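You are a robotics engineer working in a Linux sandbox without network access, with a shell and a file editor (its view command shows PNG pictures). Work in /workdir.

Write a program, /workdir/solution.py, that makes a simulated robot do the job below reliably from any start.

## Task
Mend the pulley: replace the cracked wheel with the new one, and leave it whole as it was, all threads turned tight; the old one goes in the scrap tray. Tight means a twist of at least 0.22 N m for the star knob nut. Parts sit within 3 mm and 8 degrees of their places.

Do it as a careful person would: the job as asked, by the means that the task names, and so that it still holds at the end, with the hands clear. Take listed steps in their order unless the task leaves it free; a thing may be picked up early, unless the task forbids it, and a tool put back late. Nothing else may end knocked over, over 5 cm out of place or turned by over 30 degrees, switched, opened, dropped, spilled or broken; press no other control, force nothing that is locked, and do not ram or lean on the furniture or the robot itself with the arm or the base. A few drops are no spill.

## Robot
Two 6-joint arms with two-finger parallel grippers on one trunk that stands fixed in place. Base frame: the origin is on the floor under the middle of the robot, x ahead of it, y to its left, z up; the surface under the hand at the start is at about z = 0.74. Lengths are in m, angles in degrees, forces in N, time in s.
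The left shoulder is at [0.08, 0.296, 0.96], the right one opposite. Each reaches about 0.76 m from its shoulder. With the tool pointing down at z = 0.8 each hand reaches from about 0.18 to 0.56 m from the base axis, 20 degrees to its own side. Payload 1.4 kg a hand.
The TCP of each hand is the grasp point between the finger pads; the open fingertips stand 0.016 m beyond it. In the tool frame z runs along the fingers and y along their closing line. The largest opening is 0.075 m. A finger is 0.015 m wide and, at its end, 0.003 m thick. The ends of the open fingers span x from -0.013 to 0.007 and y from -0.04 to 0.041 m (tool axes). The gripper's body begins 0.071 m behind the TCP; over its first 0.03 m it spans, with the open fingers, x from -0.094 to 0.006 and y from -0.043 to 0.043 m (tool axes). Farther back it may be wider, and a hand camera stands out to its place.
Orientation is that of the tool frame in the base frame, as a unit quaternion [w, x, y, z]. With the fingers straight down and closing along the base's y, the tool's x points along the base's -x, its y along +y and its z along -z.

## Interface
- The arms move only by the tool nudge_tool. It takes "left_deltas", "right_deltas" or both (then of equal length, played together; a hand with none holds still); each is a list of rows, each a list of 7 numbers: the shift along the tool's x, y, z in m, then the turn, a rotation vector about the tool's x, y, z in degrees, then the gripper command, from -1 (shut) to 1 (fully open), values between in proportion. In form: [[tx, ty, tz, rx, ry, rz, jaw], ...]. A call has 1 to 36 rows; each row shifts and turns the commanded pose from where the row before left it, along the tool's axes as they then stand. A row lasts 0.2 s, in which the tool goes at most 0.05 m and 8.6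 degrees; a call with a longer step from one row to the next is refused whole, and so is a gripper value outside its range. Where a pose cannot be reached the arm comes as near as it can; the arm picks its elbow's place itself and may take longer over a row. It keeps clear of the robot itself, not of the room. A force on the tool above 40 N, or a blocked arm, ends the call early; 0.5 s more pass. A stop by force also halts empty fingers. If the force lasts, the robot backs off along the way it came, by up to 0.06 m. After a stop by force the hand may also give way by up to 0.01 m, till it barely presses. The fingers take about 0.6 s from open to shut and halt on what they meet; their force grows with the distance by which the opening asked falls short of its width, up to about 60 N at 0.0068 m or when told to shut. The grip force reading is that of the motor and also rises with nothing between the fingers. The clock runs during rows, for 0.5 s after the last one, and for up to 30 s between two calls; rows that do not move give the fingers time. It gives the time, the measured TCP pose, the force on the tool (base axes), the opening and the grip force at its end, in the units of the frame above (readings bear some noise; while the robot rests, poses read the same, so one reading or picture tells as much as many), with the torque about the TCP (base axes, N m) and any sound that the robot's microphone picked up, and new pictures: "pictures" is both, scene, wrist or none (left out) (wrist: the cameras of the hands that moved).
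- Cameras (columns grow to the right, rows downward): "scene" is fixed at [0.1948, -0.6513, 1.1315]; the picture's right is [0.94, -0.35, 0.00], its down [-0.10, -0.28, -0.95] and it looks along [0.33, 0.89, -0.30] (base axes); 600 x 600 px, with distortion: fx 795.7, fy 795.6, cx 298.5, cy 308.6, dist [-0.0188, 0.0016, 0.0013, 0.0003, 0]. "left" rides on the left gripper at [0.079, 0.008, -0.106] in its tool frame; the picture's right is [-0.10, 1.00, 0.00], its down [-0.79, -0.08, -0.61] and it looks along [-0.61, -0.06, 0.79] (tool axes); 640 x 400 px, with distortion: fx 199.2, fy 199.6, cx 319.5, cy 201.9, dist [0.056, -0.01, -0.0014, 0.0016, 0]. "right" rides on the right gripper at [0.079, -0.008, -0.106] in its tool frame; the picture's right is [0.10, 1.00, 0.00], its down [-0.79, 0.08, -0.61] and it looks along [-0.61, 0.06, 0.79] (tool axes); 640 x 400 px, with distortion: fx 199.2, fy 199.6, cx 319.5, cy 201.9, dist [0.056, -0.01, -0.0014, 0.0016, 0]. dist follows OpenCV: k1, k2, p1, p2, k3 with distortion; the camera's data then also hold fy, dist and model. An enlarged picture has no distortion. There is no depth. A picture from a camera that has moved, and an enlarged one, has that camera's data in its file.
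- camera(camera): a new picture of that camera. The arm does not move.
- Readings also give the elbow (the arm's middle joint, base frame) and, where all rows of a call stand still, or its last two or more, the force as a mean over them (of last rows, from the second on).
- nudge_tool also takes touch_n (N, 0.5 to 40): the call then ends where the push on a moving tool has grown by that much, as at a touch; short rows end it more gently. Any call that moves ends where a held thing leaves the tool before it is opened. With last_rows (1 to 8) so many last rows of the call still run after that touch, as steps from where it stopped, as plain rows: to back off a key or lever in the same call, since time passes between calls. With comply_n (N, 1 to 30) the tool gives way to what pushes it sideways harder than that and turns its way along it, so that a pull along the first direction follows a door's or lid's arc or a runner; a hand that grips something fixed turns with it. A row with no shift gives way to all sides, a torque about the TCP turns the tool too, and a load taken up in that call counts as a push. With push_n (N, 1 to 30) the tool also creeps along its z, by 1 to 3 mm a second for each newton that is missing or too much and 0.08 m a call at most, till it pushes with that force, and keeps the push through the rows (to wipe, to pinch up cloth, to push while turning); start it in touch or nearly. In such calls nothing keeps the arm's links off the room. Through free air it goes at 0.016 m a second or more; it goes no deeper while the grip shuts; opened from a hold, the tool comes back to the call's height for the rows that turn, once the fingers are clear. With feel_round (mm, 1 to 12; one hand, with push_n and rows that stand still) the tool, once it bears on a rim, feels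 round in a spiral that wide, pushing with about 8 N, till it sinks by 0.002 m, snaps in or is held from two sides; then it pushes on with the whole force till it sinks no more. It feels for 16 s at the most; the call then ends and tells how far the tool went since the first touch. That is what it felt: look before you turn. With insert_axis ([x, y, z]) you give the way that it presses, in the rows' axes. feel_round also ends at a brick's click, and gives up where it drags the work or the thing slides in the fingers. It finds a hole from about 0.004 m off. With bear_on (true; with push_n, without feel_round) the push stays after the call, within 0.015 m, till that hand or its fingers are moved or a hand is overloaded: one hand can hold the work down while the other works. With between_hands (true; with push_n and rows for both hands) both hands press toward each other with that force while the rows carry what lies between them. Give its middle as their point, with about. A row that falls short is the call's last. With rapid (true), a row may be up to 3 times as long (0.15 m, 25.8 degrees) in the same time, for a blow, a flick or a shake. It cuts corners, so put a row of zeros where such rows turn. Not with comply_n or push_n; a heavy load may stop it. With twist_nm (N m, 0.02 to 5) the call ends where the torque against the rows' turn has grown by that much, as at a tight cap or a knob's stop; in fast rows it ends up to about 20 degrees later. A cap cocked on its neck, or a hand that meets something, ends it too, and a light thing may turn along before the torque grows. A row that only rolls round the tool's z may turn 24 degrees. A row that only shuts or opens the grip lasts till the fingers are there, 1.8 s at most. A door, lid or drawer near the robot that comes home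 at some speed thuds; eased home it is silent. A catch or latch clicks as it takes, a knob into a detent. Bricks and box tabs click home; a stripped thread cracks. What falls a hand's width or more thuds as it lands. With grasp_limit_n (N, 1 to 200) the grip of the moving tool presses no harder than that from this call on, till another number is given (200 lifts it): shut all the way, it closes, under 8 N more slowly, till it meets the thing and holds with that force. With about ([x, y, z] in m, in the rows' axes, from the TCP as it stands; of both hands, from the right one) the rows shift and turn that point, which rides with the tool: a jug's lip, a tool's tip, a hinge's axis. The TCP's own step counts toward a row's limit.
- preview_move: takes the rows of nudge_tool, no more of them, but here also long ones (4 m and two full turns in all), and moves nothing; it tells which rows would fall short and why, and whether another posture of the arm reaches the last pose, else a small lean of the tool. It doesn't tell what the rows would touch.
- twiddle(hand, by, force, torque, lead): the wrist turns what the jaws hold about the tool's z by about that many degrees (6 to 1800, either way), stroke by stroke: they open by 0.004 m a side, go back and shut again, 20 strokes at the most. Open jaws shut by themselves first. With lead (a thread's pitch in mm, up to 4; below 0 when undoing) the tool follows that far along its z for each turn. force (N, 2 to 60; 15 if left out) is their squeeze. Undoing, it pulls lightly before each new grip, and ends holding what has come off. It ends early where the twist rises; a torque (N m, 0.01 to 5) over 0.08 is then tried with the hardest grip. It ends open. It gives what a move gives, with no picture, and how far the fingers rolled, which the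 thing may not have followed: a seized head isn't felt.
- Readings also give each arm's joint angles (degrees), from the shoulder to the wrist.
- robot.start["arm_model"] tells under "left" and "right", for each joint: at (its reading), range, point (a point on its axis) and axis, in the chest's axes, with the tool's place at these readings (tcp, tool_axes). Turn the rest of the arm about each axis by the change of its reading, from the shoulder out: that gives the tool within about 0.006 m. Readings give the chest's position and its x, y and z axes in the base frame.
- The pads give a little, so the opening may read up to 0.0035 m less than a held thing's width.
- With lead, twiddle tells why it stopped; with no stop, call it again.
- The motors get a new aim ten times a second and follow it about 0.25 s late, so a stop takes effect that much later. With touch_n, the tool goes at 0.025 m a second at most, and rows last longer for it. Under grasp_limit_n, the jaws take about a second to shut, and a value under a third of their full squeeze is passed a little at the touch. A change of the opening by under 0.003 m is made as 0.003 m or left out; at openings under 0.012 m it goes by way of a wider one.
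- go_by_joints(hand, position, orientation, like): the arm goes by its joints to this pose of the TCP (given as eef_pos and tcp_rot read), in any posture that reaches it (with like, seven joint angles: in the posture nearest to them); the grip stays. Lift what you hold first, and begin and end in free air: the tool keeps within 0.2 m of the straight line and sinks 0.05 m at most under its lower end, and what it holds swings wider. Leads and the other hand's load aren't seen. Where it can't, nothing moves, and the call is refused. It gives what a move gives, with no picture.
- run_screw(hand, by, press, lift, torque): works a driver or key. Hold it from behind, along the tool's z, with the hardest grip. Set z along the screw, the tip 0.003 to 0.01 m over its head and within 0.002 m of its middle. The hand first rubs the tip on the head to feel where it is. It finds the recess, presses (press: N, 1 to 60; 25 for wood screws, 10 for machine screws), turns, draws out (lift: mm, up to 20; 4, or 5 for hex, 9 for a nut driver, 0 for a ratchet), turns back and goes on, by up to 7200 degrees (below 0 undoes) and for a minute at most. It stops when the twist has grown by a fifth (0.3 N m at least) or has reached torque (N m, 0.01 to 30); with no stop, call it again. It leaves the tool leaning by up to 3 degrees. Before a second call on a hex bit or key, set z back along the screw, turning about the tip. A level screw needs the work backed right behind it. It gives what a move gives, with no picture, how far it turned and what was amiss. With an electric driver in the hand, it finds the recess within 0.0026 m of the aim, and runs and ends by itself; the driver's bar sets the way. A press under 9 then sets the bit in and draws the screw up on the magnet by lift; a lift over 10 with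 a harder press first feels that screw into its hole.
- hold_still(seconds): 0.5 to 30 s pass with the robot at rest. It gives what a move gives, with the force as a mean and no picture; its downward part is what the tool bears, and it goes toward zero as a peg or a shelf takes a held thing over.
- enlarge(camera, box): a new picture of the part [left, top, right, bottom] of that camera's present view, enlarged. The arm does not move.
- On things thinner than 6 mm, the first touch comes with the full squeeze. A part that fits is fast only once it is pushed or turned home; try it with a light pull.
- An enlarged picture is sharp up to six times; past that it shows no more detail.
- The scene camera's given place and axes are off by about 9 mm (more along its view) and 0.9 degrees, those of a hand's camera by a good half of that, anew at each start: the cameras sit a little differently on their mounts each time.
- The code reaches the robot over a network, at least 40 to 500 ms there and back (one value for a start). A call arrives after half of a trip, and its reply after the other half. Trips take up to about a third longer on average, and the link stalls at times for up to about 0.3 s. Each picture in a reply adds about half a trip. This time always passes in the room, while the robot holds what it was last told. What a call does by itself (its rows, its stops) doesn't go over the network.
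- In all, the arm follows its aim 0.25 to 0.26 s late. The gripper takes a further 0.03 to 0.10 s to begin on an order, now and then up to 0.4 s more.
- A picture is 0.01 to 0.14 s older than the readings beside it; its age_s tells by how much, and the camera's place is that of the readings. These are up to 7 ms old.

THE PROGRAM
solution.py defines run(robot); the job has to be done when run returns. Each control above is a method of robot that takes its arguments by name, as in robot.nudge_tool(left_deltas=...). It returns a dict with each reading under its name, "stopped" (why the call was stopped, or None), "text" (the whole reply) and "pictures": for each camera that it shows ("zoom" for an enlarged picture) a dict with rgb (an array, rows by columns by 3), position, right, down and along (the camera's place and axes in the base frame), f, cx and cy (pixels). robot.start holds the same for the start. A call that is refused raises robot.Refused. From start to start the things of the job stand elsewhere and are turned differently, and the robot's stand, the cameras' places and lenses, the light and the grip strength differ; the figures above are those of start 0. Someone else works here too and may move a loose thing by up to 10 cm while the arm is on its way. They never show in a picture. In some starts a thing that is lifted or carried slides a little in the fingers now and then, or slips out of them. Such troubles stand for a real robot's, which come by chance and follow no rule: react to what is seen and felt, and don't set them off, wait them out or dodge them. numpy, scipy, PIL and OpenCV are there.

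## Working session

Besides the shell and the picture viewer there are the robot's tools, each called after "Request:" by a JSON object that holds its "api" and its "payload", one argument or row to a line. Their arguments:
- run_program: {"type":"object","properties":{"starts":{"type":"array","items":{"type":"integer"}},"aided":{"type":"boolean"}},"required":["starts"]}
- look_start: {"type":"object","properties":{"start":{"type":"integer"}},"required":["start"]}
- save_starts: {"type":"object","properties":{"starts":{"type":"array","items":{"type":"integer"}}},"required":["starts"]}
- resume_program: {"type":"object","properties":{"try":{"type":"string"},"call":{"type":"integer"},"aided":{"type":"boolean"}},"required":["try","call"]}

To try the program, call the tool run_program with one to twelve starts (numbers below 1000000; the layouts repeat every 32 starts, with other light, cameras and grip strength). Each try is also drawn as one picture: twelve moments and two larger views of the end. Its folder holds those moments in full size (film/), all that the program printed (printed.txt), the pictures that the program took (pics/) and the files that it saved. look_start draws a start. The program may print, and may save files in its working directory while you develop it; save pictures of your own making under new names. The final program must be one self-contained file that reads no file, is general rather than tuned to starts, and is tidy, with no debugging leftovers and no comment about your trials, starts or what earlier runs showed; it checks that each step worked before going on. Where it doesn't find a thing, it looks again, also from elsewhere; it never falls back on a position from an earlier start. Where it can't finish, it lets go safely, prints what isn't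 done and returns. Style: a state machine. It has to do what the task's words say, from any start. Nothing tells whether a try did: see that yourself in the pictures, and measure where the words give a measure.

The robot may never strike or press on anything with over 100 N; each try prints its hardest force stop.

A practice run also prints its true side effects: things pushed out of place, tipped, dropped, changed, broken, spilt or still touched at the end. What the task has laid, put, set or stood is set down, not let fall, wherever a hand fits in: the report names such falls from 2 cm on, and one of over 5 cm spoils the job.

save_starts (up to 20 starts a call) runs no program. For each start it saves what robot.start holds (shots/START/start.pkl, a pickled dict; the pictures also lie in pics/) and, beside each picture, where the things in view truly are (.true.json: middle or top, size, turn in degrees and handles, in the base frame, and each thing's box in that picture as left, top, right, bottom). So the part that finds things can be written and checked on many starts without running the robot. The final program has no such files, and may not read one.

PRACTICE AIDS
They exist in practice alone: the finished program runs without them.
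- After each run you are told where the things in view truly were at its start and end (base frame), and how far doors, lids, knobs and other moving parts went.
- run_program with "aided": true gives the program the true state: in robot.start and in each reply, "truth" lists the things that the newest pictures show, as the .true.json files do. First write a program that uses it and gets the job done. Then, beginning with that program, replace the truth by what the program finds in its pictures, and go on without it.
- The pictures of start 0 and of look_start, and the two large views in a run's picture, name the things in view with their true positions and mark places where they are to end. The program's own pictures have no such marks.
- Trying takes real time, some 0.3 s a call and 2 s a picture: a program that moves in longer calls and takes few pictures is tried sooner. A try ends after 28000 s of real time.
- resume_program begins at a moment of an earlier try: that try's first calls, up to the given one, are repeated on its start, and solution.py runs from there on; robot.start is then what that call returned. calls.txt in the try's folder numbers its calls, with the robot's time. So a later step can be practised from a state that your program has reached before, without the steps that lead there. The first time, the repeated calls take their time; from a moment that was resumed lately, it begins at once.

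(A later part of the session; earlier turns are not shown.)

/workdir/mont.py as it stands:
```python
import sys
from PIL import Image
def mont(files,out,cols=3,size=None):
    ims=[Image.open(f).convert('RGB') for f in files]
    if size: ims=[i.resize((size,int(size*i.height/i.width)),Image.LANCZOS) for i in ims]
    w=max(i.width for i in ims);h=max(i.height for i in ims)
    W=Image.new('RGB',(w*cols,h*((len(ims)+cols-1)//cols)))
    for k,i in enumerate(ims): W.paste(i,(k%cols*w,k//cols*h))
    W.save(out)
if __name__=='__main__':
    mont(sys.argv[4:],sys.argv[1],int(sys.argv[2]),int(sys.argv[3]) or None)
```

```bash
cd /workdir && P=runs/036_start124/pics; python3 mont.py /tmp/m124.png 4 400 $P/472_zoom.png $P/477_zoom.png $P/480_zoom.png $P/482_zoom.png $P/483_left.png $P/485_left.png $P/489_left.png $P/491_left.png $P/496_zoom.png $P/500_zoom.png $P/516_zoom.png $P/518_zoom.png $P/523_zoom.png $P/526_zoom.png $P/533_zoom.png $P/541_zoom.png $P/545_zoom.png $P/555_zoom.png $P/559_zoom.png $P/568_zoom.png; grep -n go_by runs/036_start124/calls.txt; sed -n '435,480p' runs/036_start124/calls.txt | tr '\n' ';'
```

```text
435:435 934.0 s go_by_joints
435 934.0 s go_by_joints;436 935.6 s nudge_tool;437 938.8 s nudge_tool;438 942.5 s nudge_tool;439 947.1 s nudge_tool;440 949.6 s nudge_tool;441 951.1 s nudge_tool;442 952.8 s nudge_tool;443 953.0 s camera;444 953.4 s enlarge;445 956.0 s nudge_tool;446 957.6 s nudge_tool;447 959.2 s nudge_tool;448 959.6 s enlarge;449 961.6 s nudge_tool;450 963.2 s nudge_tool;451 965.5 s nudge_tool;452 970.5 s nudge_tool;453 973.3 s nudge_tool;454 976.1 s nudge_tool;455 977.7 s nudge_tool;456 979.5 s nudge_tool;457 981.6 s nudge_tool;458 983.1 s nudge_tool;459 985.8 s nudge_tool;460 987.6 s nudge_tool;461 989.4 s nudge_tool;462 993.4 s nudge_tool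;463 993.9 s enlarge;464 1000.5 s nudge_tool;465 1000.9 s enlarge;466 1005.3 s nudge_tool;467 1008.7 s nudge_tool;468 1011.2 s nudge_tool;469 1011.5 s camera;470 1012.0 s enlarge;471 1014.0 s nudge_tool;472 1015.6 s nudge_tool;473 1016.1 s enlarge;474 1018.1 s nudge_tool;475 1019.9 s nudge_tool;476 1022.0 s nudge_tool;477 1025.0 s nudge_tool;478 1027.2 s nudge_tool;479 1027.6 s camera;480 1028.0 s enlarge;
```

View /tmp/m124.png

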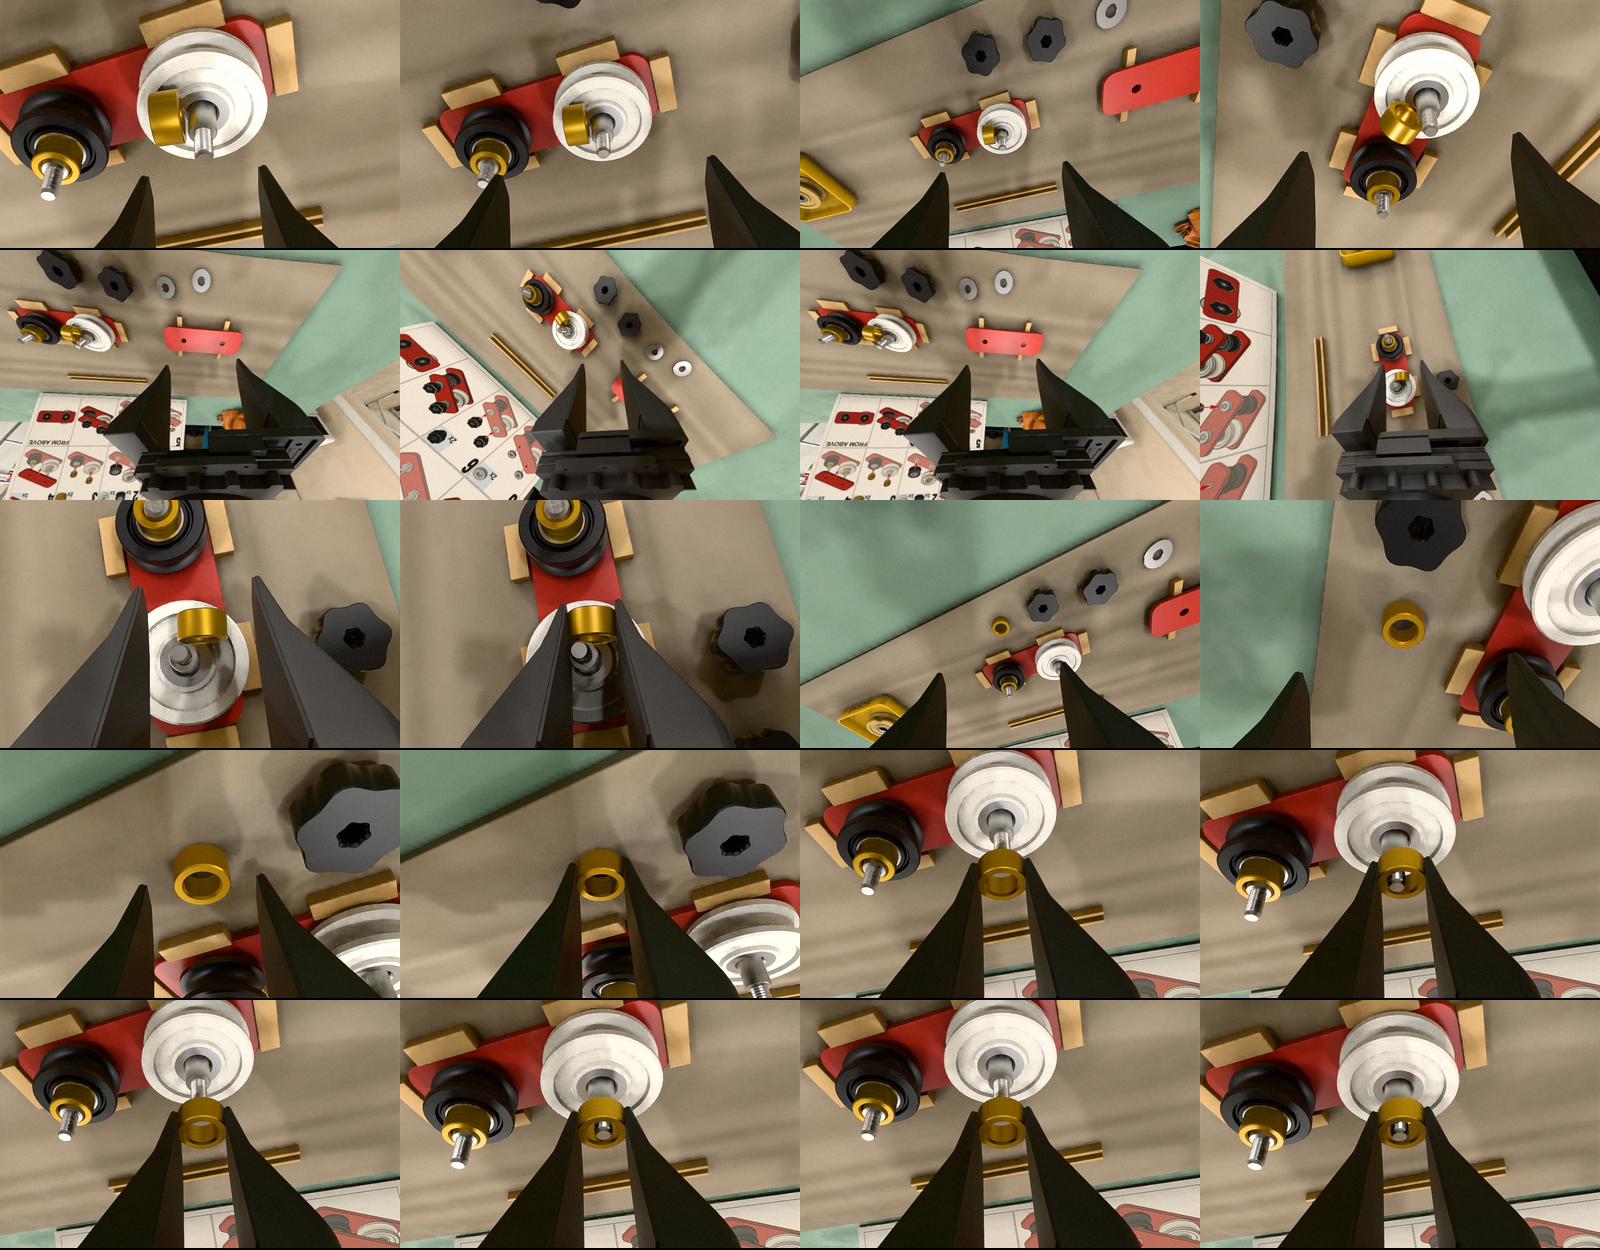

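```bash
cd /workdir && P=runs/036_start124/pics; python3 mont.py /tmp/m124b.png 3 520 $P/439_zoom.png $P/446_zoom.png $P/449_zoom.png $P/457_zoom.png $P/572_zoom.png $P/589_zoom.png; cat src/f_hands.py
```

```text
# ----------------------------------------------------------------------------------------------
# Handling: paths, grips, setting down, and lowering onto the studs
# ----------------------------------------------------------------------------------------------

TILTS = (14, 18, 22, 26, 30, 34)
CRUISE = 30.0           # at this height a hand passes over any loose part
READY, PARKED = (290, 300, 930, 0), (160, 470, 900, 55)     # x, y, z and heading of the left hand in the base frame
FEELING = ((0, 0), (0, 0), (0, 0), (-1.2, 0), (1.2, 0), (0, 1.2), (0, -1.2))    # where a stud is felt for, in turn


class Hands(Bench):
    def obstacles(self, skip=()):
        """(pose, upright slab, height of its top) for everything that a hand could run into."""
        found = []
        for thing in self.things:
            for slab in thing.solids if thing.pose is not None and thing.grip is None and thing not in skip else []:
                corners = apply(thing.pose, slab.vertices)
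                if thing.flat:
                    found.append((thing.pose, slab, corners[:, 2].max()))
                else:
                    shadow = Slab(corners[ConvexHull(corners[:, :2]).vertices, :2], 0, 1, slab.colour, hollow=True)
                    found.append((np.eye(4), shadow, corners[:, 2].max()))
        return found

    def floor_at(self, points, skip=(), margin=0.0):
        """The height of the highest thing under each point, or within a margin of it."""
        floor = np.where(self.board.slabs[0].distance(points) < margin, 0.0, TABLE)
        for T, slab, top in self.obstacles(skip):
            floor = np.where(slab.distance(apply(inverse(T), points)) < margin, np.maximum(floor, top), floor)
        return floor

    @staticmethod
    def body(arm):
        """Points on the hand and its load, in the tool frame."""
        if arm.load is None:
            return hand_points(arm.jaw)
        skin = arm.load.skin[::4]
        return np.vstack([hand_points(arm.gap), apply(arm.load.grip, np.vstack([skin, skin * (0.4, 0.4, 1)]))])

    @staticmethod
    def headroom(points, obstacles, margin=12.0, lowest=CRUISE):
        """How far these points have to rise to pass over everything."""
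        rise = lowest - points[:, 2].min()
        for T, slab, top in obstacles:
            near = slab.distance(apply(inverse(T), points)) < margin
            if near.any():
                rise = max(rise, top + margin - points[near, 2].min())
        return max(rise, 0.0)

    @staticmethod
    def clearance(points, obstacles):
        """The least gap between these points and anything that they would have to come down beside."""
        gap = 50.0
        for T, slab, top in obstacles:
            low = points[points[:, 2] < top - 0.5]
            if len(low):
                gap = min(gap, slab.distance(apply(inverse(T), low)).min())
        return gap

    def glide(self, arm, goal, picture=True):
        """Go to a pose, or to the lowest free one above it, as low as what lies on the way allows."""
        body, obstacles, start = self.body(arm), self.obstacles(), arm.tool
        way = difference(goal, start)
        count = max(1, math.ceil(norm(way[:2]) / 14), math.ceil(norm(way[3:]) / 6))
        path = [between(start, goal, k / count) for k in range(count + 1)]
        needs = np.array([tool[2, 3] + self.headroom(apply(tool, body), obstacles) for tool in path])
        apart = np.abs(np.arange(count + 1) - np.arange(count + 1)[:, None])
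        heights = (needs - 12 * np.maximum(apart - 1, 0)).max(1)
        if not arm.rise_to(heights[0] - 2):
            raise Trouble("the %s hand could not rise" % arm.side)
        path = [shifted(tool, (0, 0, height - tool[2, 3])) for tool, height in zip(path, heights)]
        if arm.travel(path[1:] + [shifted(goal, (0, 0, needs[-1] - goal[2, 3]))], stride=20, picture=picture):
            raise Trouble("the %s hand was stopped on its way" % arm.side)

    @staticmethod
    def swing_to(arm, point):
        """The heading that the arm has of itself at a point."""
        away = point[:2] - apply(inverse(arm.board), arm.chain.points[0])[:2]
        return math.degrees(math.atan2(away[1], away[0]))

    def side_pose(self, arm, x, y, z, heading):
        """A pose given in the base frame for the left arm, mirrored for the right one."""
        sign = 1 if arm is self.left else -1
        return inverse(arm.board) @ pose((x, sign * y, z), attitude(sign * heading, 0))

    def park(self, arm):
        """Take a hand up and away to its own side."""
        if not arm.parked:
            arm.rise_to(125)
            arm.parked = not arm.travel([self.side_pose(arm, *READY), self.side_pose(arm, *PARKED)], stride=28)

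    def go_home(self):
        """Take both hands back to where they stood at the start."""
        for arm in (self.left, self.right):
            if not arm.parked:
                arm.rise_to(125)
            arm.parked = False
            arm.travel([self.side_pose(arm, *READY)], stride=28)
        for arm in (self.left, self.right):
            arm.travel([inverse(arm.board) @ arm.home], stride=28)

    def use(self, arm):
        """Give the board to one arm."""
        self.park(self.right if arm is self.left else self.left)
        if arm.parked:
            arm.parked = False
            arm.travel([self.side_pose(arm, *READY)], stride=28)
        return arm

    def overlook(self, arm, point, height=160.0, turns=(0,)):
        """Look down on a point of the board from a height, turned aside if the arm allows."""
        swing = self.swing_to(arm, point)
        for back in np.arange(0.3 * height, 400, 25):
            for heading, tilt in ((swing + turned, tilt) for turned in turns for tilt in (10, 16, 22, 28)):
                tool = pose(np.r_[point[:2], height] - turn([0, 0, heading]) @ (back, 0, 0), attitude(heading, tilt))
                if arm.ease(tool) > 8:
                    if arm.jaw != FULL_OPENING and arm.load is None:
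                        arm.set_jaw(FULL_OPENING)
                    self.glide(arm, tool)
                    return
        raise Trouble("the %s hand cannot look there" % arm.side)

    def within_tray(self, thing):
        return self.tray.known and np.abs(apply(inverse(self.tray.pose), thing.place)[:2]).max() < 50

    def opening_for(self, thing):
        """How wide the fingers open about a thing; the tray's walls leave them less room."""
        return min(thing.width + 18, 66.0 if self.within_tray(thing) else FULL_OPENING)

    @staticmethod
    def gripping(thing, T, heading, tilt):
        """The tool's pose for a good grip on an upright thing with the pose T."""
        return reaching(apply(T, (0, 0, thing.waist)), thing.depth, heading, tilt)

    def merit(self, arm, thing, tool, lift=45.0):
        """How much room a grip leaves the open fingers, and how much reach it leaves the arm; below 0 too little."""
        room = self.clearance(apply(tool, hand_points(self.opening_for(thing))), self.obstacles(skip=[thing]))
        return room if room < 0 else min(room, 10.0, 0.7 * arm.ease(tool), 0.7 * arm.ease(shifted(tool, lift * UP)) + 2)

    def best_way(self, arm, thing, T, tilt):
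        """(merit, heading) of the best way for the fingers to hold an upright thing with the pose T."""
        swing = self.swing_to(arm, T[:3, 3])
        turns = (0, 15, -15, 30, -30, 45, -45, 60, -60, 80, -80)
        if thing is self.cover:
            turns = [wrap(yaw_of(T) - yaw_of(self.base.pose) - 90 - swing)]
        lift = max(45.0, STUD_TOP + 14 - T[2, 3]) if norm(T[:2, 3]) < 60 else 45.0
        best = (-np.inf, swing)
        for turned in turns:
            if best[0] < 10 - abs(turned) / 100:
                tool = self.gripping(thing, T, swing + turned, tilt)
                best = max(best, (self.merit(arm, thing, tool, lift) - abs(turned) / 100, swing + turned))
        return best

    def plan_grip(self, arm, thing, goal):
        """(merit, tool pose) of a grip on an upright thing that suits both its place and its goal."""
        plans = []
        for tilt in TILTS:
            merit, heading = self.best_way(arm, thing, thing.pose, tilt)
            plans.append((min(merit, self.best_way(arm, thing, goal, tilt)[0]) - (tilt - TILTS[0]) / 40, heading, tilt))
        merit, heading, tilt = max(plans)
        return merit, self.gripping(thing, thing.pose, heading, tilt)

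    def choose_rest(self):
        """Settle where the cover lies while it is off the block: across the two rails, and within easy reach."""
        rests = [upright((-near, RAIL_Y - 0.6 * near, RAIL_TOP), yaw_of(self.base.pose)) for near in (0, 8, 16, 24)]
        self.rest = max(rests, key=lambda rest: min(4.0, self.best_way(self.left, self.cover, rest, TILTS[0])[0]))

    def room_at(self, points, thing):
        """How far points lie from all other things and from the cover's rest."""
        others = self.obstacles([thing]) + [(self.rest, self.cover.slabs[-1], RAIL_TOP)]
        return np.min([slab.distance(apply(inverse(T), points)) for T, slab, _ in others], axis=0)

    def free_spot(self, thing, near, arms):
        """A free place on the board, or else on the table before it, that all these arms reach, close to a point."""
        before = BOARD_X[0] - thing.radius - 26
        xs, ys = np.meshgrid(np.r_[before, np.arange(BOARD_X[0] + thing.radius + 16, 100, 10)],
                             np.arange(-330, 331, 10))
        spots = np.c_[xs.ravel(), ys.ravel(), np.where(xs.ravel() == before, TABLE, 0.0)]
        spots = spots[self.room_at(spots, thing) > thing.radius + 24]
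        costs = np.linalg.norm(spots[:, :2] - near[:2], axis=1) + 2 * np.maximum(spots[:, 0] + 60, 0) - 8 * spots[:, 2]
        tried = []
        for spot in spots[np.argsort(costs)]:
            if all(norm(spot - other) > 25 for other in tried):
                tried.append(spot)
                if all(self.best_way(arm, thing, pose(spot), 26)[0] > 6 for arm in arms):
                    return pose(spot)
        raise Trouble("there is no room for the %s" % thing.name)

    def neighbours(self, thing, T):
        """The loose things that may have been shoved into the way of a thing with the pose T."""
        return [other for other in self.lying_about() if other is not thing
                and norm(other.place[:2] - T[:2, 3]) < 110 + other.radius + thing.radius]

    def pick(self, arm, thing, merit, tool):
        """Take a thing in the fingers with the tool at this pose, and lift it clear."""
        log('pick', thing.name, arm.side, 'merit %.1f heading %.0f tilt %.0f' % (merit, heading_of(tool), tilt_of(tool)))
        if merit < 0:
            raise Trouble("the %s cannot be reached" % thing.name)
        middle, yaw, flat, on_block = thing.middle, yaw_of(thing.pose), thing.flat, thing in self.stack

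        def grip(above=0.0):
            turned = wrap(yaw_of(thing.pose) - yaw, 180) if thing is self.cover else 0.0
            return shifted(swung(tool, middle, turned), thing.middle - middle + above * UP)
        if arm.jaw != self.opening_for(thing):
            arm.set_jaw(self.opening_for(thing))
        over = thing.top - apply(tool, hand_points(arm.jaw))[:, 2].min()
        self.glide(arm, grip(over + 22))
        self.expect(arm, thing, closely=False)
        self.take_stock(arm, self.neighbours(thing, thing.pose))
        arm.home_in(grip(over + 3), 1.5, 3.0, 2.0)
        self.expect(arm, thing)
        arm.home_in(grip(), 1.2, 1.5, 0.8)
        log('   at', difference(arm.tool, grip()), 'F', arm.force)
        self.close_on(arm, thing, picture=True)
        self.note_grip(arm, spread_of(2.0, 0.1, 1.5, 3.0) if flat else LOOSE)
        resting = thing.pose
        if not arm.rise_to(arm.tool[2, 3] + (STUD_TOP + 4 - thing.place[2] if on_block else 8)):
            self.press_down(arm, resting, None)
            self.let_go(arm)
            thing.lost = True
            raise Trouble("the %s does not lift" % thing.name)

    def note_grip(self, arm, spread):
        """See how the load sits in the fingers while it still rests where it lay."""
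        thing, resting = arm.load, arm.load.pose
        self.look(arm, thing.middle, min(2.5, 115 / thing.radius))
        fit = self.fit_things([thing], resting, spread)
        log('   gripped %.2f' % fit.support, difference(fit.pose, resting))
        thing.pose = fit.pose if fit.support > 0.5 else resting
        thing.grip = inverse(arm.tool) @ thing.pose

    def close_on(self, arm, thing, **options):
        arm.set_jaw(0, **options)
        log('   gap %.1f' % arm.gap)
        if not thing.width - 5 < arm.gap < thing.width + 2.5:
            arm.set_jaw(self.opening_for(thing))
            thing.lost = True
            raise Trouble("the fingers missed the %s" % thing.name)
        thing.grip, arm.load = inverse(arm.tool) @ thing.pose, thing
        thing.grip[1, 3] -= apply(thing.grip, (0, 0, thing.waist))[1]
        if thing in self.stack:
            self.stack.remove(thing)

    def let_go(self, arm):
        thing, arm.load = arm.load, None
        thing.grip = None
        arm.set_jaw(self.opening_for(thing))

    def holding_at(self, arm, T, heading=None):
        """The tool's pose that puts its load at T. An upright, round load is turned to suit a heading."""
        tool = T @ inverse(arm.load.grip)
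        if heading is None or arm.load is self.cover:
            return tool
        return swung(tool, T[:3, 3], wrap(heading - heading_of(tool)))

    def press_down(self, arm, goal, heading):
        """Lower the load until it bears on something. Tells how high above the goal that is."""
        for _ in range(16):
            tool = self.holding_at(arm, goal, heading)
            above = arm.tool[2, 3] - tool[2, 3]
            if arm.force[2] > PRESSING or arm.strain[2] < -14 or (above < 0.3 and arm.force[2] > 2) or above < -3:
                break
            step = arm.correction(tool)
            step[2] = -np.clip(above + 1.5, 3, 8)
            arm.gently(step)
            log('   down', arm.load.place, 'F', arm.force, 'strain', arm.strain[:3])
        return arm.load.place[2] - goal[2, 3]

    def lay_down(self, arm, goal, heading=None):
        """Put the load down at a pose and take the hand up."""
        thing, hover = arm.load, self.holding_at(arm, shifted(goal, max(CRUISE - goal[2, 3], 22) * UP), heading)
        unseen = [other for other in self.neighbours(thing, goal) if not self.in_sight(arm, hover, other)]
        lookouts = [shifted(hover, (x, 0, z)) for z in (40, 80) for x in (0, 50, -50) if unseen]
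        shown = [sum(self.in_sight(arm, tool, other) for other in unseen) * (arm.ease(tool) > 3) for tool in lookouts]
        if any(shown):
            self.glide(arm, lookouts[np.argmax(shown)])
            self.take_stock(arm, unseen)
        self.glide(arm, hover)
        self.watch_load(arm, closely=False)
        self.take_stock(arm, self.neighbours(thing, goal))
        arm.home_in(self.holding_at(arm, shifted(goal, 9 * UP), heading), 2.5, 4.0, 3.0)
        if self.press_down(arm, goal, heading) > 6:
            raise Trouble("something is in the way of the %s" % thing.name)
        self.let_go(arm)
        arm.rise_to(thing.top + 30)

    def set_down(self, arm, goal):
        """Put the load down upright, and see that it stands there."""
        thing = arm.load
        self.lay_down(arm, goal, self.best_way(arm, thing, goal, tilt_of(arm.tool))[1])
        thing.pose = upright((*thing.place[:2], goal[2, 3]), yaw_of(thing.pose))
        self.expect(arm, thing, closely=False)

    def rest_for(self, thing, near, arm):
        return self.rest if thing is self.cover else self.free_spot(thing, near, [arm])

    def take(self, arm, thing, goal):
        self.pick(self.use(arm), thing, *self.plan_grip(arm, thing, goal))

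    def move(self, arm, thing, goal):
        self.take(arm, thing, goal)
        self.set_down(arm, goal)

    def line_up(self, arm, heading):
        """Hold the load a little over the tip of its stud."""
        self.glide(arm, self.holding_at(arm, self.mounted(arm.load, STUD_TOP + 12), heading))
        self.watch_load(arm, closely=False)
        self.fit_block()
        arm.home_in(self.holding_at(arm, self.mounted(arm.load, STUD_TOP + 6), heading), 2.0, 2.0, 2.0)

    def lower_onto(self, arm, heading, seat, aside):
        """Lower the lined-up load along its stud, aiming a little aside. Tells whether it got down to this seat."""
        thing = arm.load
        self.watch_load(arm)
        self.fit_block()
        tip, goal = (shifted(self.mounted(thing, height), (*aside, 0)) for height in (STUD_TOP + 0.5, seat))
        arm.creep_down(self.holding_at(arm, tip, heading))
        if self.press_down(arm, goal, heading) > 1.2 or thing in self.knobs:
            self.watch_load(arm)
            self.fit_block()
        miss = difference(thing.pose, self.mounted(thing, seat))
        log('   landed', miss[:3], 'aside', aside)
        return miss[2] < 2.0 and norm(miss[:2]) < 5

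    def slip_on(self, arm):
        """Put the load on the block, down to its seat, and see that it sits there."""
        thing = arm.load
        _, heading = self.best_way(arm, thing, self.mounted(thing), tilt_of(arm.tool))
        self.line_up(arm, heading)
        for aside in FEELING:
            if self.lower_onto(arm, heading, thing.seat, aside):
                break
            arm.rise_to(arm.tool[2, 3] + STUD_TOP + 3 - thing.place[2])
        else:
            raise Trouble("the %s does not go on" % thing.name)
        self.let_go(arm)
        thing.pose = self.mounted(thing)
        self.stack.append(thing)
        arm.rise_to(STUD_TOP + 28)
        self.expect(arm, thing, ON_STUD)
        log('   seated', difference(thing.pose, self.mounted(thing)))
        if not self.seated(thing):
            thing.lost = True
            raise Trouble("the %s does not sit right" % thing.name)
        thing.pose = upright((*thing.place[:2], thing.seat), yaw_of(thing.pose))

    def seated(self, thing):
        miss = difference(thing.pose, self.mounted(thing))
        return thing in self.stack and norm(miss[:2]) < 2.5 and abs(miss[2]) < 2.0 and lean_of(thing.pose) < 5
```

View /tmp/m124b.png

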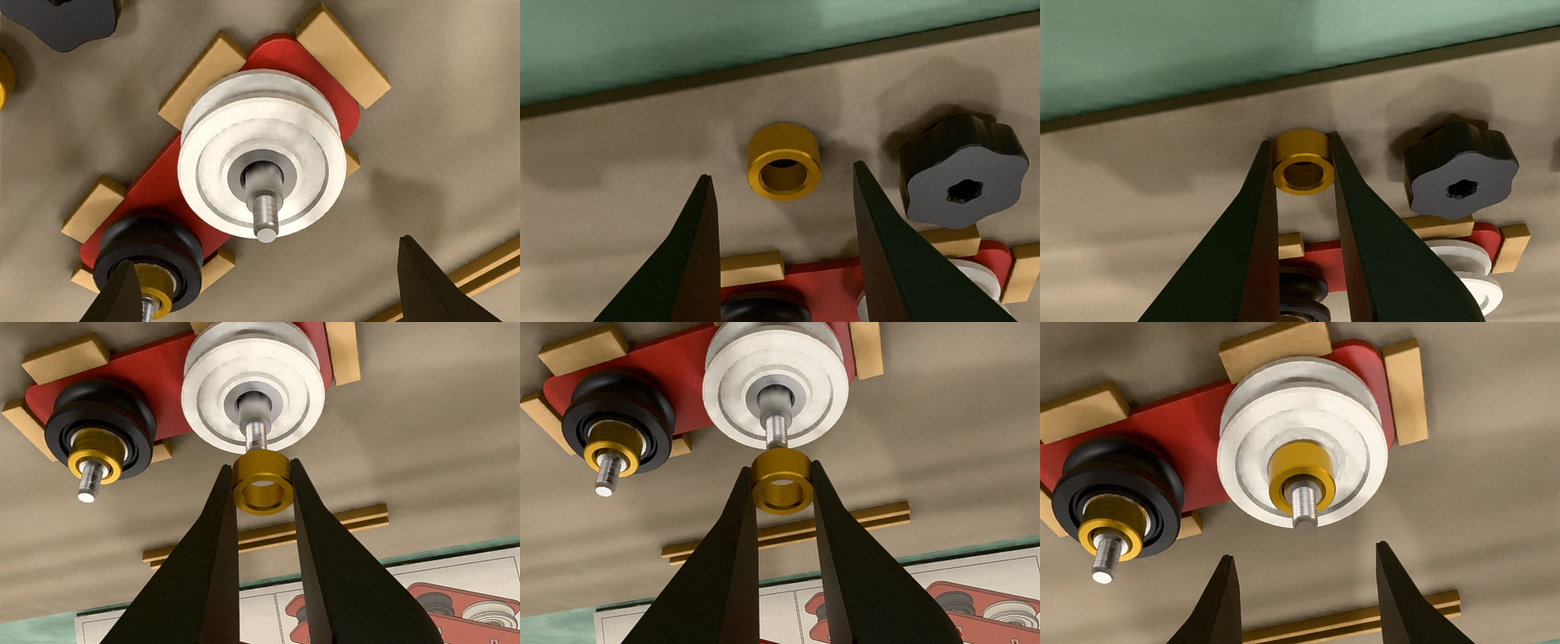

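```bash
cd /workdir && cat > spc.py <<'E'
import sys,glob,numpy as np,cv2
from PIL import Image,ImageDraw
out=[]
for d in sorted(glob.glob('runs/%s_*'%sys.argv[1])):
    best=None
    for f in sorted(glob.glob(d+'/pics/*_zoom.png'),key=lambda f:int(f.split('/')[-1].split('_')[0])):
        im=np.array(Image.open(f).convert('RGB'));h=cv2.cvtColor(im,cv2.COLOR_RGB2HSV)
        H,W=h.shape[:2]
        brass=(h[...,0]>14)&(h[...,0]<32)&(h[...,1]>170)&(h[...,2]>70)
        white=(h[...,1]<60)&(h[...,2]>170)
        c=brass[H//2-45:H//2+45,W//2-45:W//2+45].mean(); w=white[H//2-130:H//2+60,W//2-110:W//2+110].mean()
        if c>0.2 and w>0.2: best=f
    i=Image.open(best).convert('RGB').resize((400,250)) if best else Image.new('RGB',(400,250))
    ImageDraw.Draw(i).text((4,4),d.split('_')[-1]+' '+str(best).split('/')[-1],fill=(255,255,0)); out.append(i)
M=Image.new('RGB',(1600,250*((len(out)+3)//4)))
for k,i in enumerate(out): M.paste(i,(k%4*400,k//4*250))
M.save('/tmp/spc.png')
E
python3 spc.py 036; ls runs/036_start122/pics | grep png | tr '\n' ' ' | sed 's/\.png//g; s/_left/L/g; s/_right/R/g; s/_zoom/z/g'; echo; ls runs/036_start123/pics | grep png | sort -n | tr '\n' ' ' | sed 's/\.png//g; s/_left/L/g; s/_right/R/g; s/_zoom/z/g' | cut -c600-
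```

```text
000L 000R 000_scene 004L 005z 006L 007z 008L 010z 011L 012z 016R 018R 019z 020R 021z 022R 024z 025R 026z 031L 033z 035L 042L 050L 057L 064L 071L 077L 087L 093L 101L 112L 123L 134L 138L 139z 141L 142z 145L 154L 158L 159z 161L 167L 171L 178L 183L 188L 194L 200L 205L 211L 216L 226L 238L 243L 244z 246L 247z 249L 256L 259L 263L 264z 266L 267z 271L 281L 283L 284z 287L 288z 295L 296z 300L 307L 308z 309L 310z 313L 315L 318L 319z 325L 326z 333L 334z 335L 336z 340L 342L 344L 345z 347L 348z 352L 361L 363L 365L 366z 368L 369z 373L 382L 386L 387z 390L 391z 393L 394z 400L 401L 411L 414L 416L 417z 419L 420z 424L 425z 426L 437L 440L 442L 443z 445L 446z 450L 451L 459L 463R 465R 466z 469R 470z 474R 476z 477R 478z 486R 490L 493L 494z 497L 498z 504L 505z 508L 509z 526L 527z 529L 532L 533z 535L 536z 540L 542L 543z 550L 551z 555L 556z 572L 573z 575L 577L 578z 580L 581z 586L 590L 591z 606L 607z 610L 614L 615z 617L 618z 622L 625L 626z 642L 643z 644L 648L 649z 651L 652z 656L 659L 660z 669L 670z 672L 675L 676z 678L 679z 683L 685L 686z 692L 693z 701L 706L 710L 714L 724L 729L 736L 741L 747L 755L 762L 771L 777L 792L 795L 796z 800L 801z 805L 809L 810z 829L 830z 838L 847L 854L 861L 867L 868z 873L 878L 883L 884z 889L 895L 900L 905L 910L 924L 925z 926z 931R 932z 
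 489z 491L 493L 494z 496L 497z 501L 503L 504z 514L 515z 517L 521L 522z 524L 525z 530L 533L 534z 548L 549z 551L 554L 555z 564L 565z 569L 570z 574L 575z 585L 586z 588L 589z 599L 600z 603L 604z 617L 618z 622L 623z 630L 631z 634L 635z 652L 653z 655L 656z 664L 665z 668L 669z 683L 684z 691L 692L 699L 701L 705L 706z 710L 711z 715L 719L 720z 733L 734z 735L 738L 739z 748L 749z 753L 756L 757z 767L 768z 771L 774L 775z 777L 778z 782L 784L 785z 791L 792z 800L 805L 813L 819L 823L 828L 832L 838L 844L 852L 859L 864L 871L 886L 889L 890z 893L 894z 898L 901L 902z 907L 908z 917L 923L 929L 934L 941L 946L 952L 958L 964L 968L 974L 982L 989L 1004L 1005z 1006z 1010R 1011z 
```

View /tmp/spc.png

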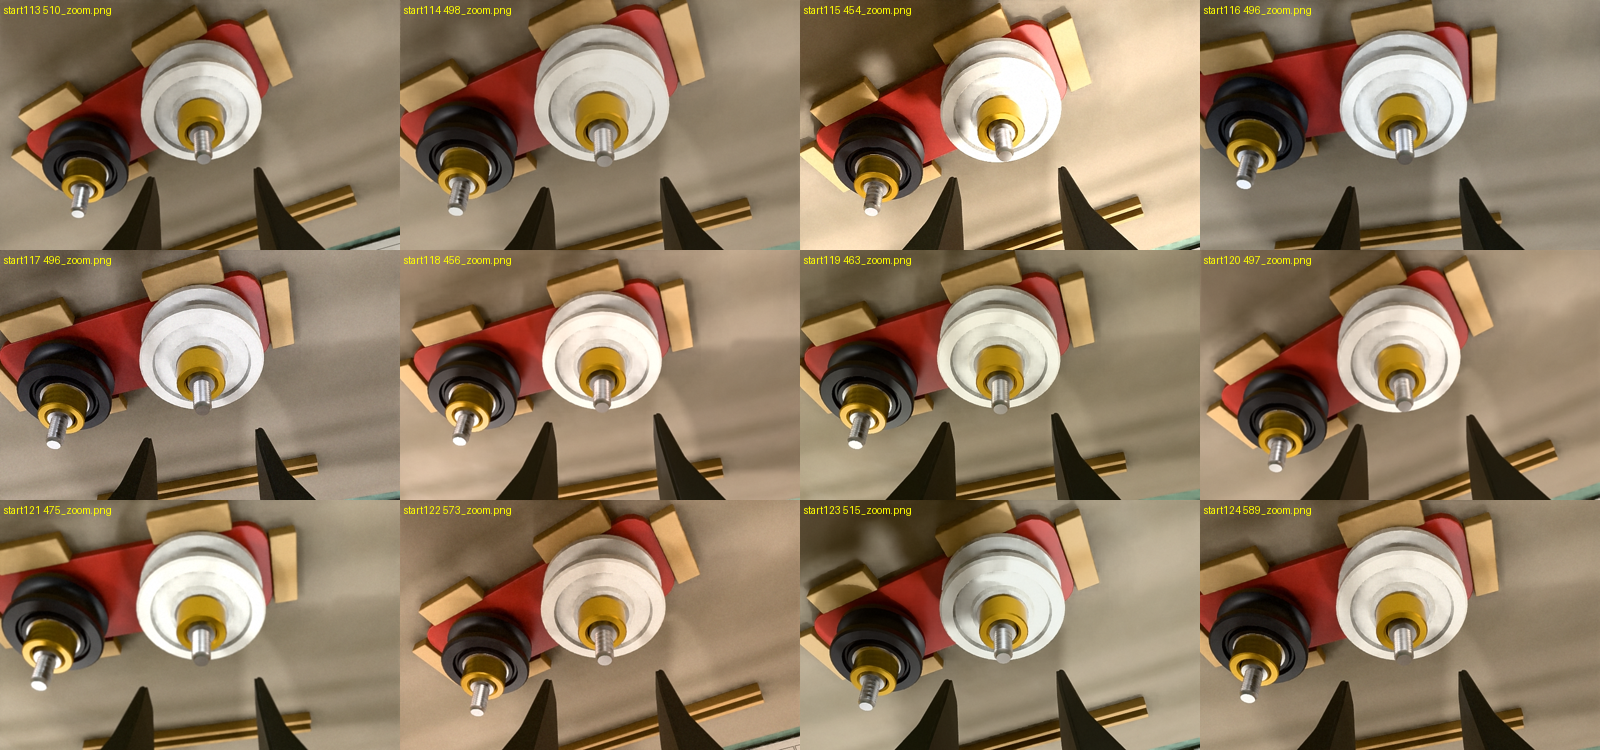

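```bash
cd /workdir && P=runs/036_start122/pics; Q=runs/036_start123/pics; python3 mont.py /tmp/m122.png 4 400 $P/296_zoom.png $P/300_left.png $P/308_zoom.png $P/310_zoom.png $P/319_zoom.png $P/326_zoom.png $P/334_zoom.png $P/348_zoom.png $P/810_zoom.png $P/830_zoom.png $P/868_zoom.png $P/884_zoom.png $Q/565_zoom.png $Q/575_zoom.png $Q/586_zoom.png $Q/600_zoom.png $Q/618_zoom.png $Q/653_zoom.png $Q/684_zoom.png $Q/734_zoom.png; cat src/g_knobs.py
```

```text
# ----------------------------------------------------------------------------------------------
# The knobs: the tilted hand turns them stroke by stroke about their own upright axis
# ----------------------------------------------------------------------------------------------

PITCH = 1.25
THREAD_END = 55.4       # the height of a knob that has only just taken the thread
ON_THREAD = spread_of(0.15, 1.0, 0.4, 8.0)
TIGHT = 0.22            # in newton metres


class Threads(Hands):
    def plan_strokes(self, arm, knob):
        """(middle heading, sweep, tilt) of the longest stroke that the arm makes with ease."""
        swing, plans = self.swing_to(arm, self.mounted(knob)[:3, 3]), []
        for sweep in (120, 90, 60):
            for tilt in TILTS:
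                ease = min(arm.ease(self.gripping(knob, self.mounted(knob, height), swing + side * sweep / 2, tilt))
                           for side in (-1, 0, 1) for height in (THREAD_END, STUD_TOP + 14))
                plans.append((min(ease, 10) + sweep / 30 - tilt / 40, swing, sweep, tilt))
        return max(plans)[1:]

    def reach_around(self, arm, knob, heading, tilt):
        """Bring the open fingers to the top of a knob on its stud, unless they are about it already."""
        if norm(arm.tool[:3, 3] - knob.middle) > 20:
            arm.set_jaw(self.opening_for(knob))
            self.glide(arm, shifted(self.gripping(knob, knob.pose, heading, tilt), 32 * UP))
            self.expect(arm, knob, ON_THREAD + spread_of(0, 0, 0, 15))
            arm.home_in(shifted(self.gripping(knob, knob.pose, heading, tilt), 19 * UP), 1.5, 3.0, 3.0)

    def regrip(self, arm, knob, heading, tilt):
        """With the open fingers about the knob, swing to a heading, see where the knob is, and take it."""
        tool = self.gripping(knob, knob.pose, heading, tilt)
        back = wrap(heading_of(arm.tool) - heading)
        count = max(1, math.ceil(abs(back) / 8))
        way = [swung(tool, knob.place, back * (1 - k / count)) for k in range(1, count + 1)]
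        arm.travel(way, swing=8.2, picture=True)
        self.expect(arm, knob, ON_THREAD, closely=False)
        arm.home_in(self.gripping(knob, knob.pose, heading, tilt), 1.5, 1.8, 2.0, tries=5)
        self.close_on(arm, knob)

    def stroke(self, arm, angle, lift=0.0, pace=8.0, **options):
        """Turn the held knob about its stud, aiming `lift` higher than the thread takes it."""
        tool, axis = arm.tool, self.mounted(arm.load)[:3, 3]
        turns = np.linspace(0, angle, math.ceil(abs(angle) / pace) + 1)
        way = [swung(tool, axis, a, a / 360 * PITCH + lift * min(k, 2) / 2) for k, a in enumerate(turns)]
        stopped = arm.follow(way, **options)
        turned = wrap(heading_of(arm.tool) - heading_of(tool))
        log('   stroke %.0f' % turned, bool(stopped), 'Tz', arm.torque[2], 'rise %.1f' % (arm.tool[2, 3] - tool[2, 3]), 'F', arm.force)
        return turned, stopped

    def leave_on_stud(self, arm, height):
        knob = arm.load
        self.let_go(arm)
        knob.pose = upright(self.mounted(knob, height)[:3, 3], yaw_of(knob.pose))
        self.stack.append(knob)

    def block_is_down(self, arm):
        """Whether the block is seen to stand on the board under the held knob."""
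        foot = self.mounted(arm.load, 0.0)[:3, 3]
        self.look(arm, foot + COVER_SEAT * UP, 2.0)
        fit = self.fit_things([self.base, self.cover], self.base.pose, spread_of(0.7, 2.0, 2.0, 0.6))
        log('   block %.2f foot %.2f' % (fit.support, apply(fit.pose @ inverse(self.base.pose), foot)[2]), 'knob %.1f' % arm.load.place[2], tru(self, arm.load))
        return apply(fit.pose @ inverse(self.base.pose), foot)[2] < 1.5

    def comes_free(self, arm, level):
        """Pull lightly on the held knob. Tells whether the hand rose from this level and left the block behind.

        The block only stands between its cleats, so the pull grows in steps too small to lift it over them.
        """
        before = arm.tool
        for pull in (6, 8, 10, 12):
            if arm.tool[2, 3] < level + 4:
                arm.shift([0, 0, max(0.0, arm.unloaded[2] + pull - arm.strain[2]), 0, 0, 0])
        log('   pull %.1f' % (arm.tool[2, 3] - level), arm.force)
        if arm.tool[2, 3] > level + 4 and self.block_is_down(arm):
            arm.shift([0, 0, 2.5, 0, 0, 0])
            if self.block_is_down(arm):
                return True
        step = arm.correction(before)
        step[2] = arm.unloaded[2] - arm.strain[2] + min(0.0, level - arm.tool[2, 3])
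        arm.gently(step)
        return False

    def unscrew(self, arm, knob):
        """Turn a knob off its stud; it ends in the fingers."""
        middle, sweep, tilt = self.plan_strokes(arm, knob)
        log('unscrew', knob.name, middle, sweep, tilt)
        self.reach_around(arm, knob, middle - sweep / 2, tilt)
        for _ in range(2400 // sweep):
            self.regrip(arm, knob, middle - sweep / 2, tilt)
            height, level = knob.place[2], arm.tool[2, 3]
            near_end = height + sweep / 360 * PITCH > THREAD_END - 0.3
            turned, _ = self.stroke(arm, sweep, 6.0 if near_end else 0.0, twist_nm=0.45)
            if near_end and self.comes_free(arm, level):
                return
            self.leave_on_stud(arm, height + turned / 360 * PITCH)
        raise Trouble("the %s does not come off" % knob.name)

    def start_thread(self, arm):
        """Set the held knob on its stud and turn it until the thread holds it."""
        middle, sweep, _ = self.plan_strokes(arm, arm.load)
        heading = middle + sweep / 2
        self.line_up(arm, heading)
        for aside in FEELING:
            if self.lower_onto(arm, heading, THREAD_END - 0.3, aside) or not self.comes_free(arm, arm.tool[2, 3]):
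                level = arm.tool[2, 3]
                self.stroke(arm, -sweep, twist_nm=0.25)
                if not self.comes_free(arm, level):
                    return self.leave_on_stud(arm, THREAD_END)
                self.line_up(arm, heading)
        raise Trouble("the %s does not take the thread" % arm.load.name)

    def twist(self, arm):
        """The torque about the stud with which the hand drives the held knob home, joint friction included."""
        lever = (arm.tool[:3, 3] - self.mounted(arm.load)[:3, 3]) @ arm.board[:3, :3].T / 1000
        return arm.torque[2] + np.cross(lever, arm.force)[2]

    def screw_down(self, arm, knob):
        """Run a knob down its thread and turn it tight."""
        middle, sweep, tilt = self.plan_strokes(arm, knob)
        self.reach_around(arm, knob, middle + sweep / 2, tilt)
        idle = [0.1]
        for _ in range(2400 // sweep):
            self.regrip(arm, knob, middle + sweep / 2, tilt)
            height = knob.place[2]
            turned, stopped = self.stroke(arm, -sweep, pace=4.0 if height < KNOB_SEAT + 1.3 else 8.0, twist_nm=0.25)
            height += turned / 360 * PITCH
            if not stopped and height > KNOB_SEAT + 1:
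                idle.append(self.twist(arm))
            self.leave_on_stud(arm, height)
            if stopped and height < KNOB_SEAT + 1.2:
                self.regrip(arm, knob, middle + 25, tilt)
                tight = self.tighten(arm, np.median(idle))
                self.leave_on_stud(arm, KNOB_SEAT)
                if tight:
                    return
        raise Trouble("the %s does not come tight" % knob.name)

    def tighten(self, arm, idle):
        """Turn on in small steps until the twist is well over the least that counts as tight."""
        twists = [0.0, 0.0]
        for _ in range(24):
            self.stroke(arm, -2.0)
            twists.append(self.twist(arm) - idle)
            log('      twist %.2f idle %.2f' % (twists[-1], idle))
            if min(twists[-3:]) > 1.5 * TIGHT and np.mean(twists[-3:]) > 1.9 * TIGHT:
                return True
        return False
```

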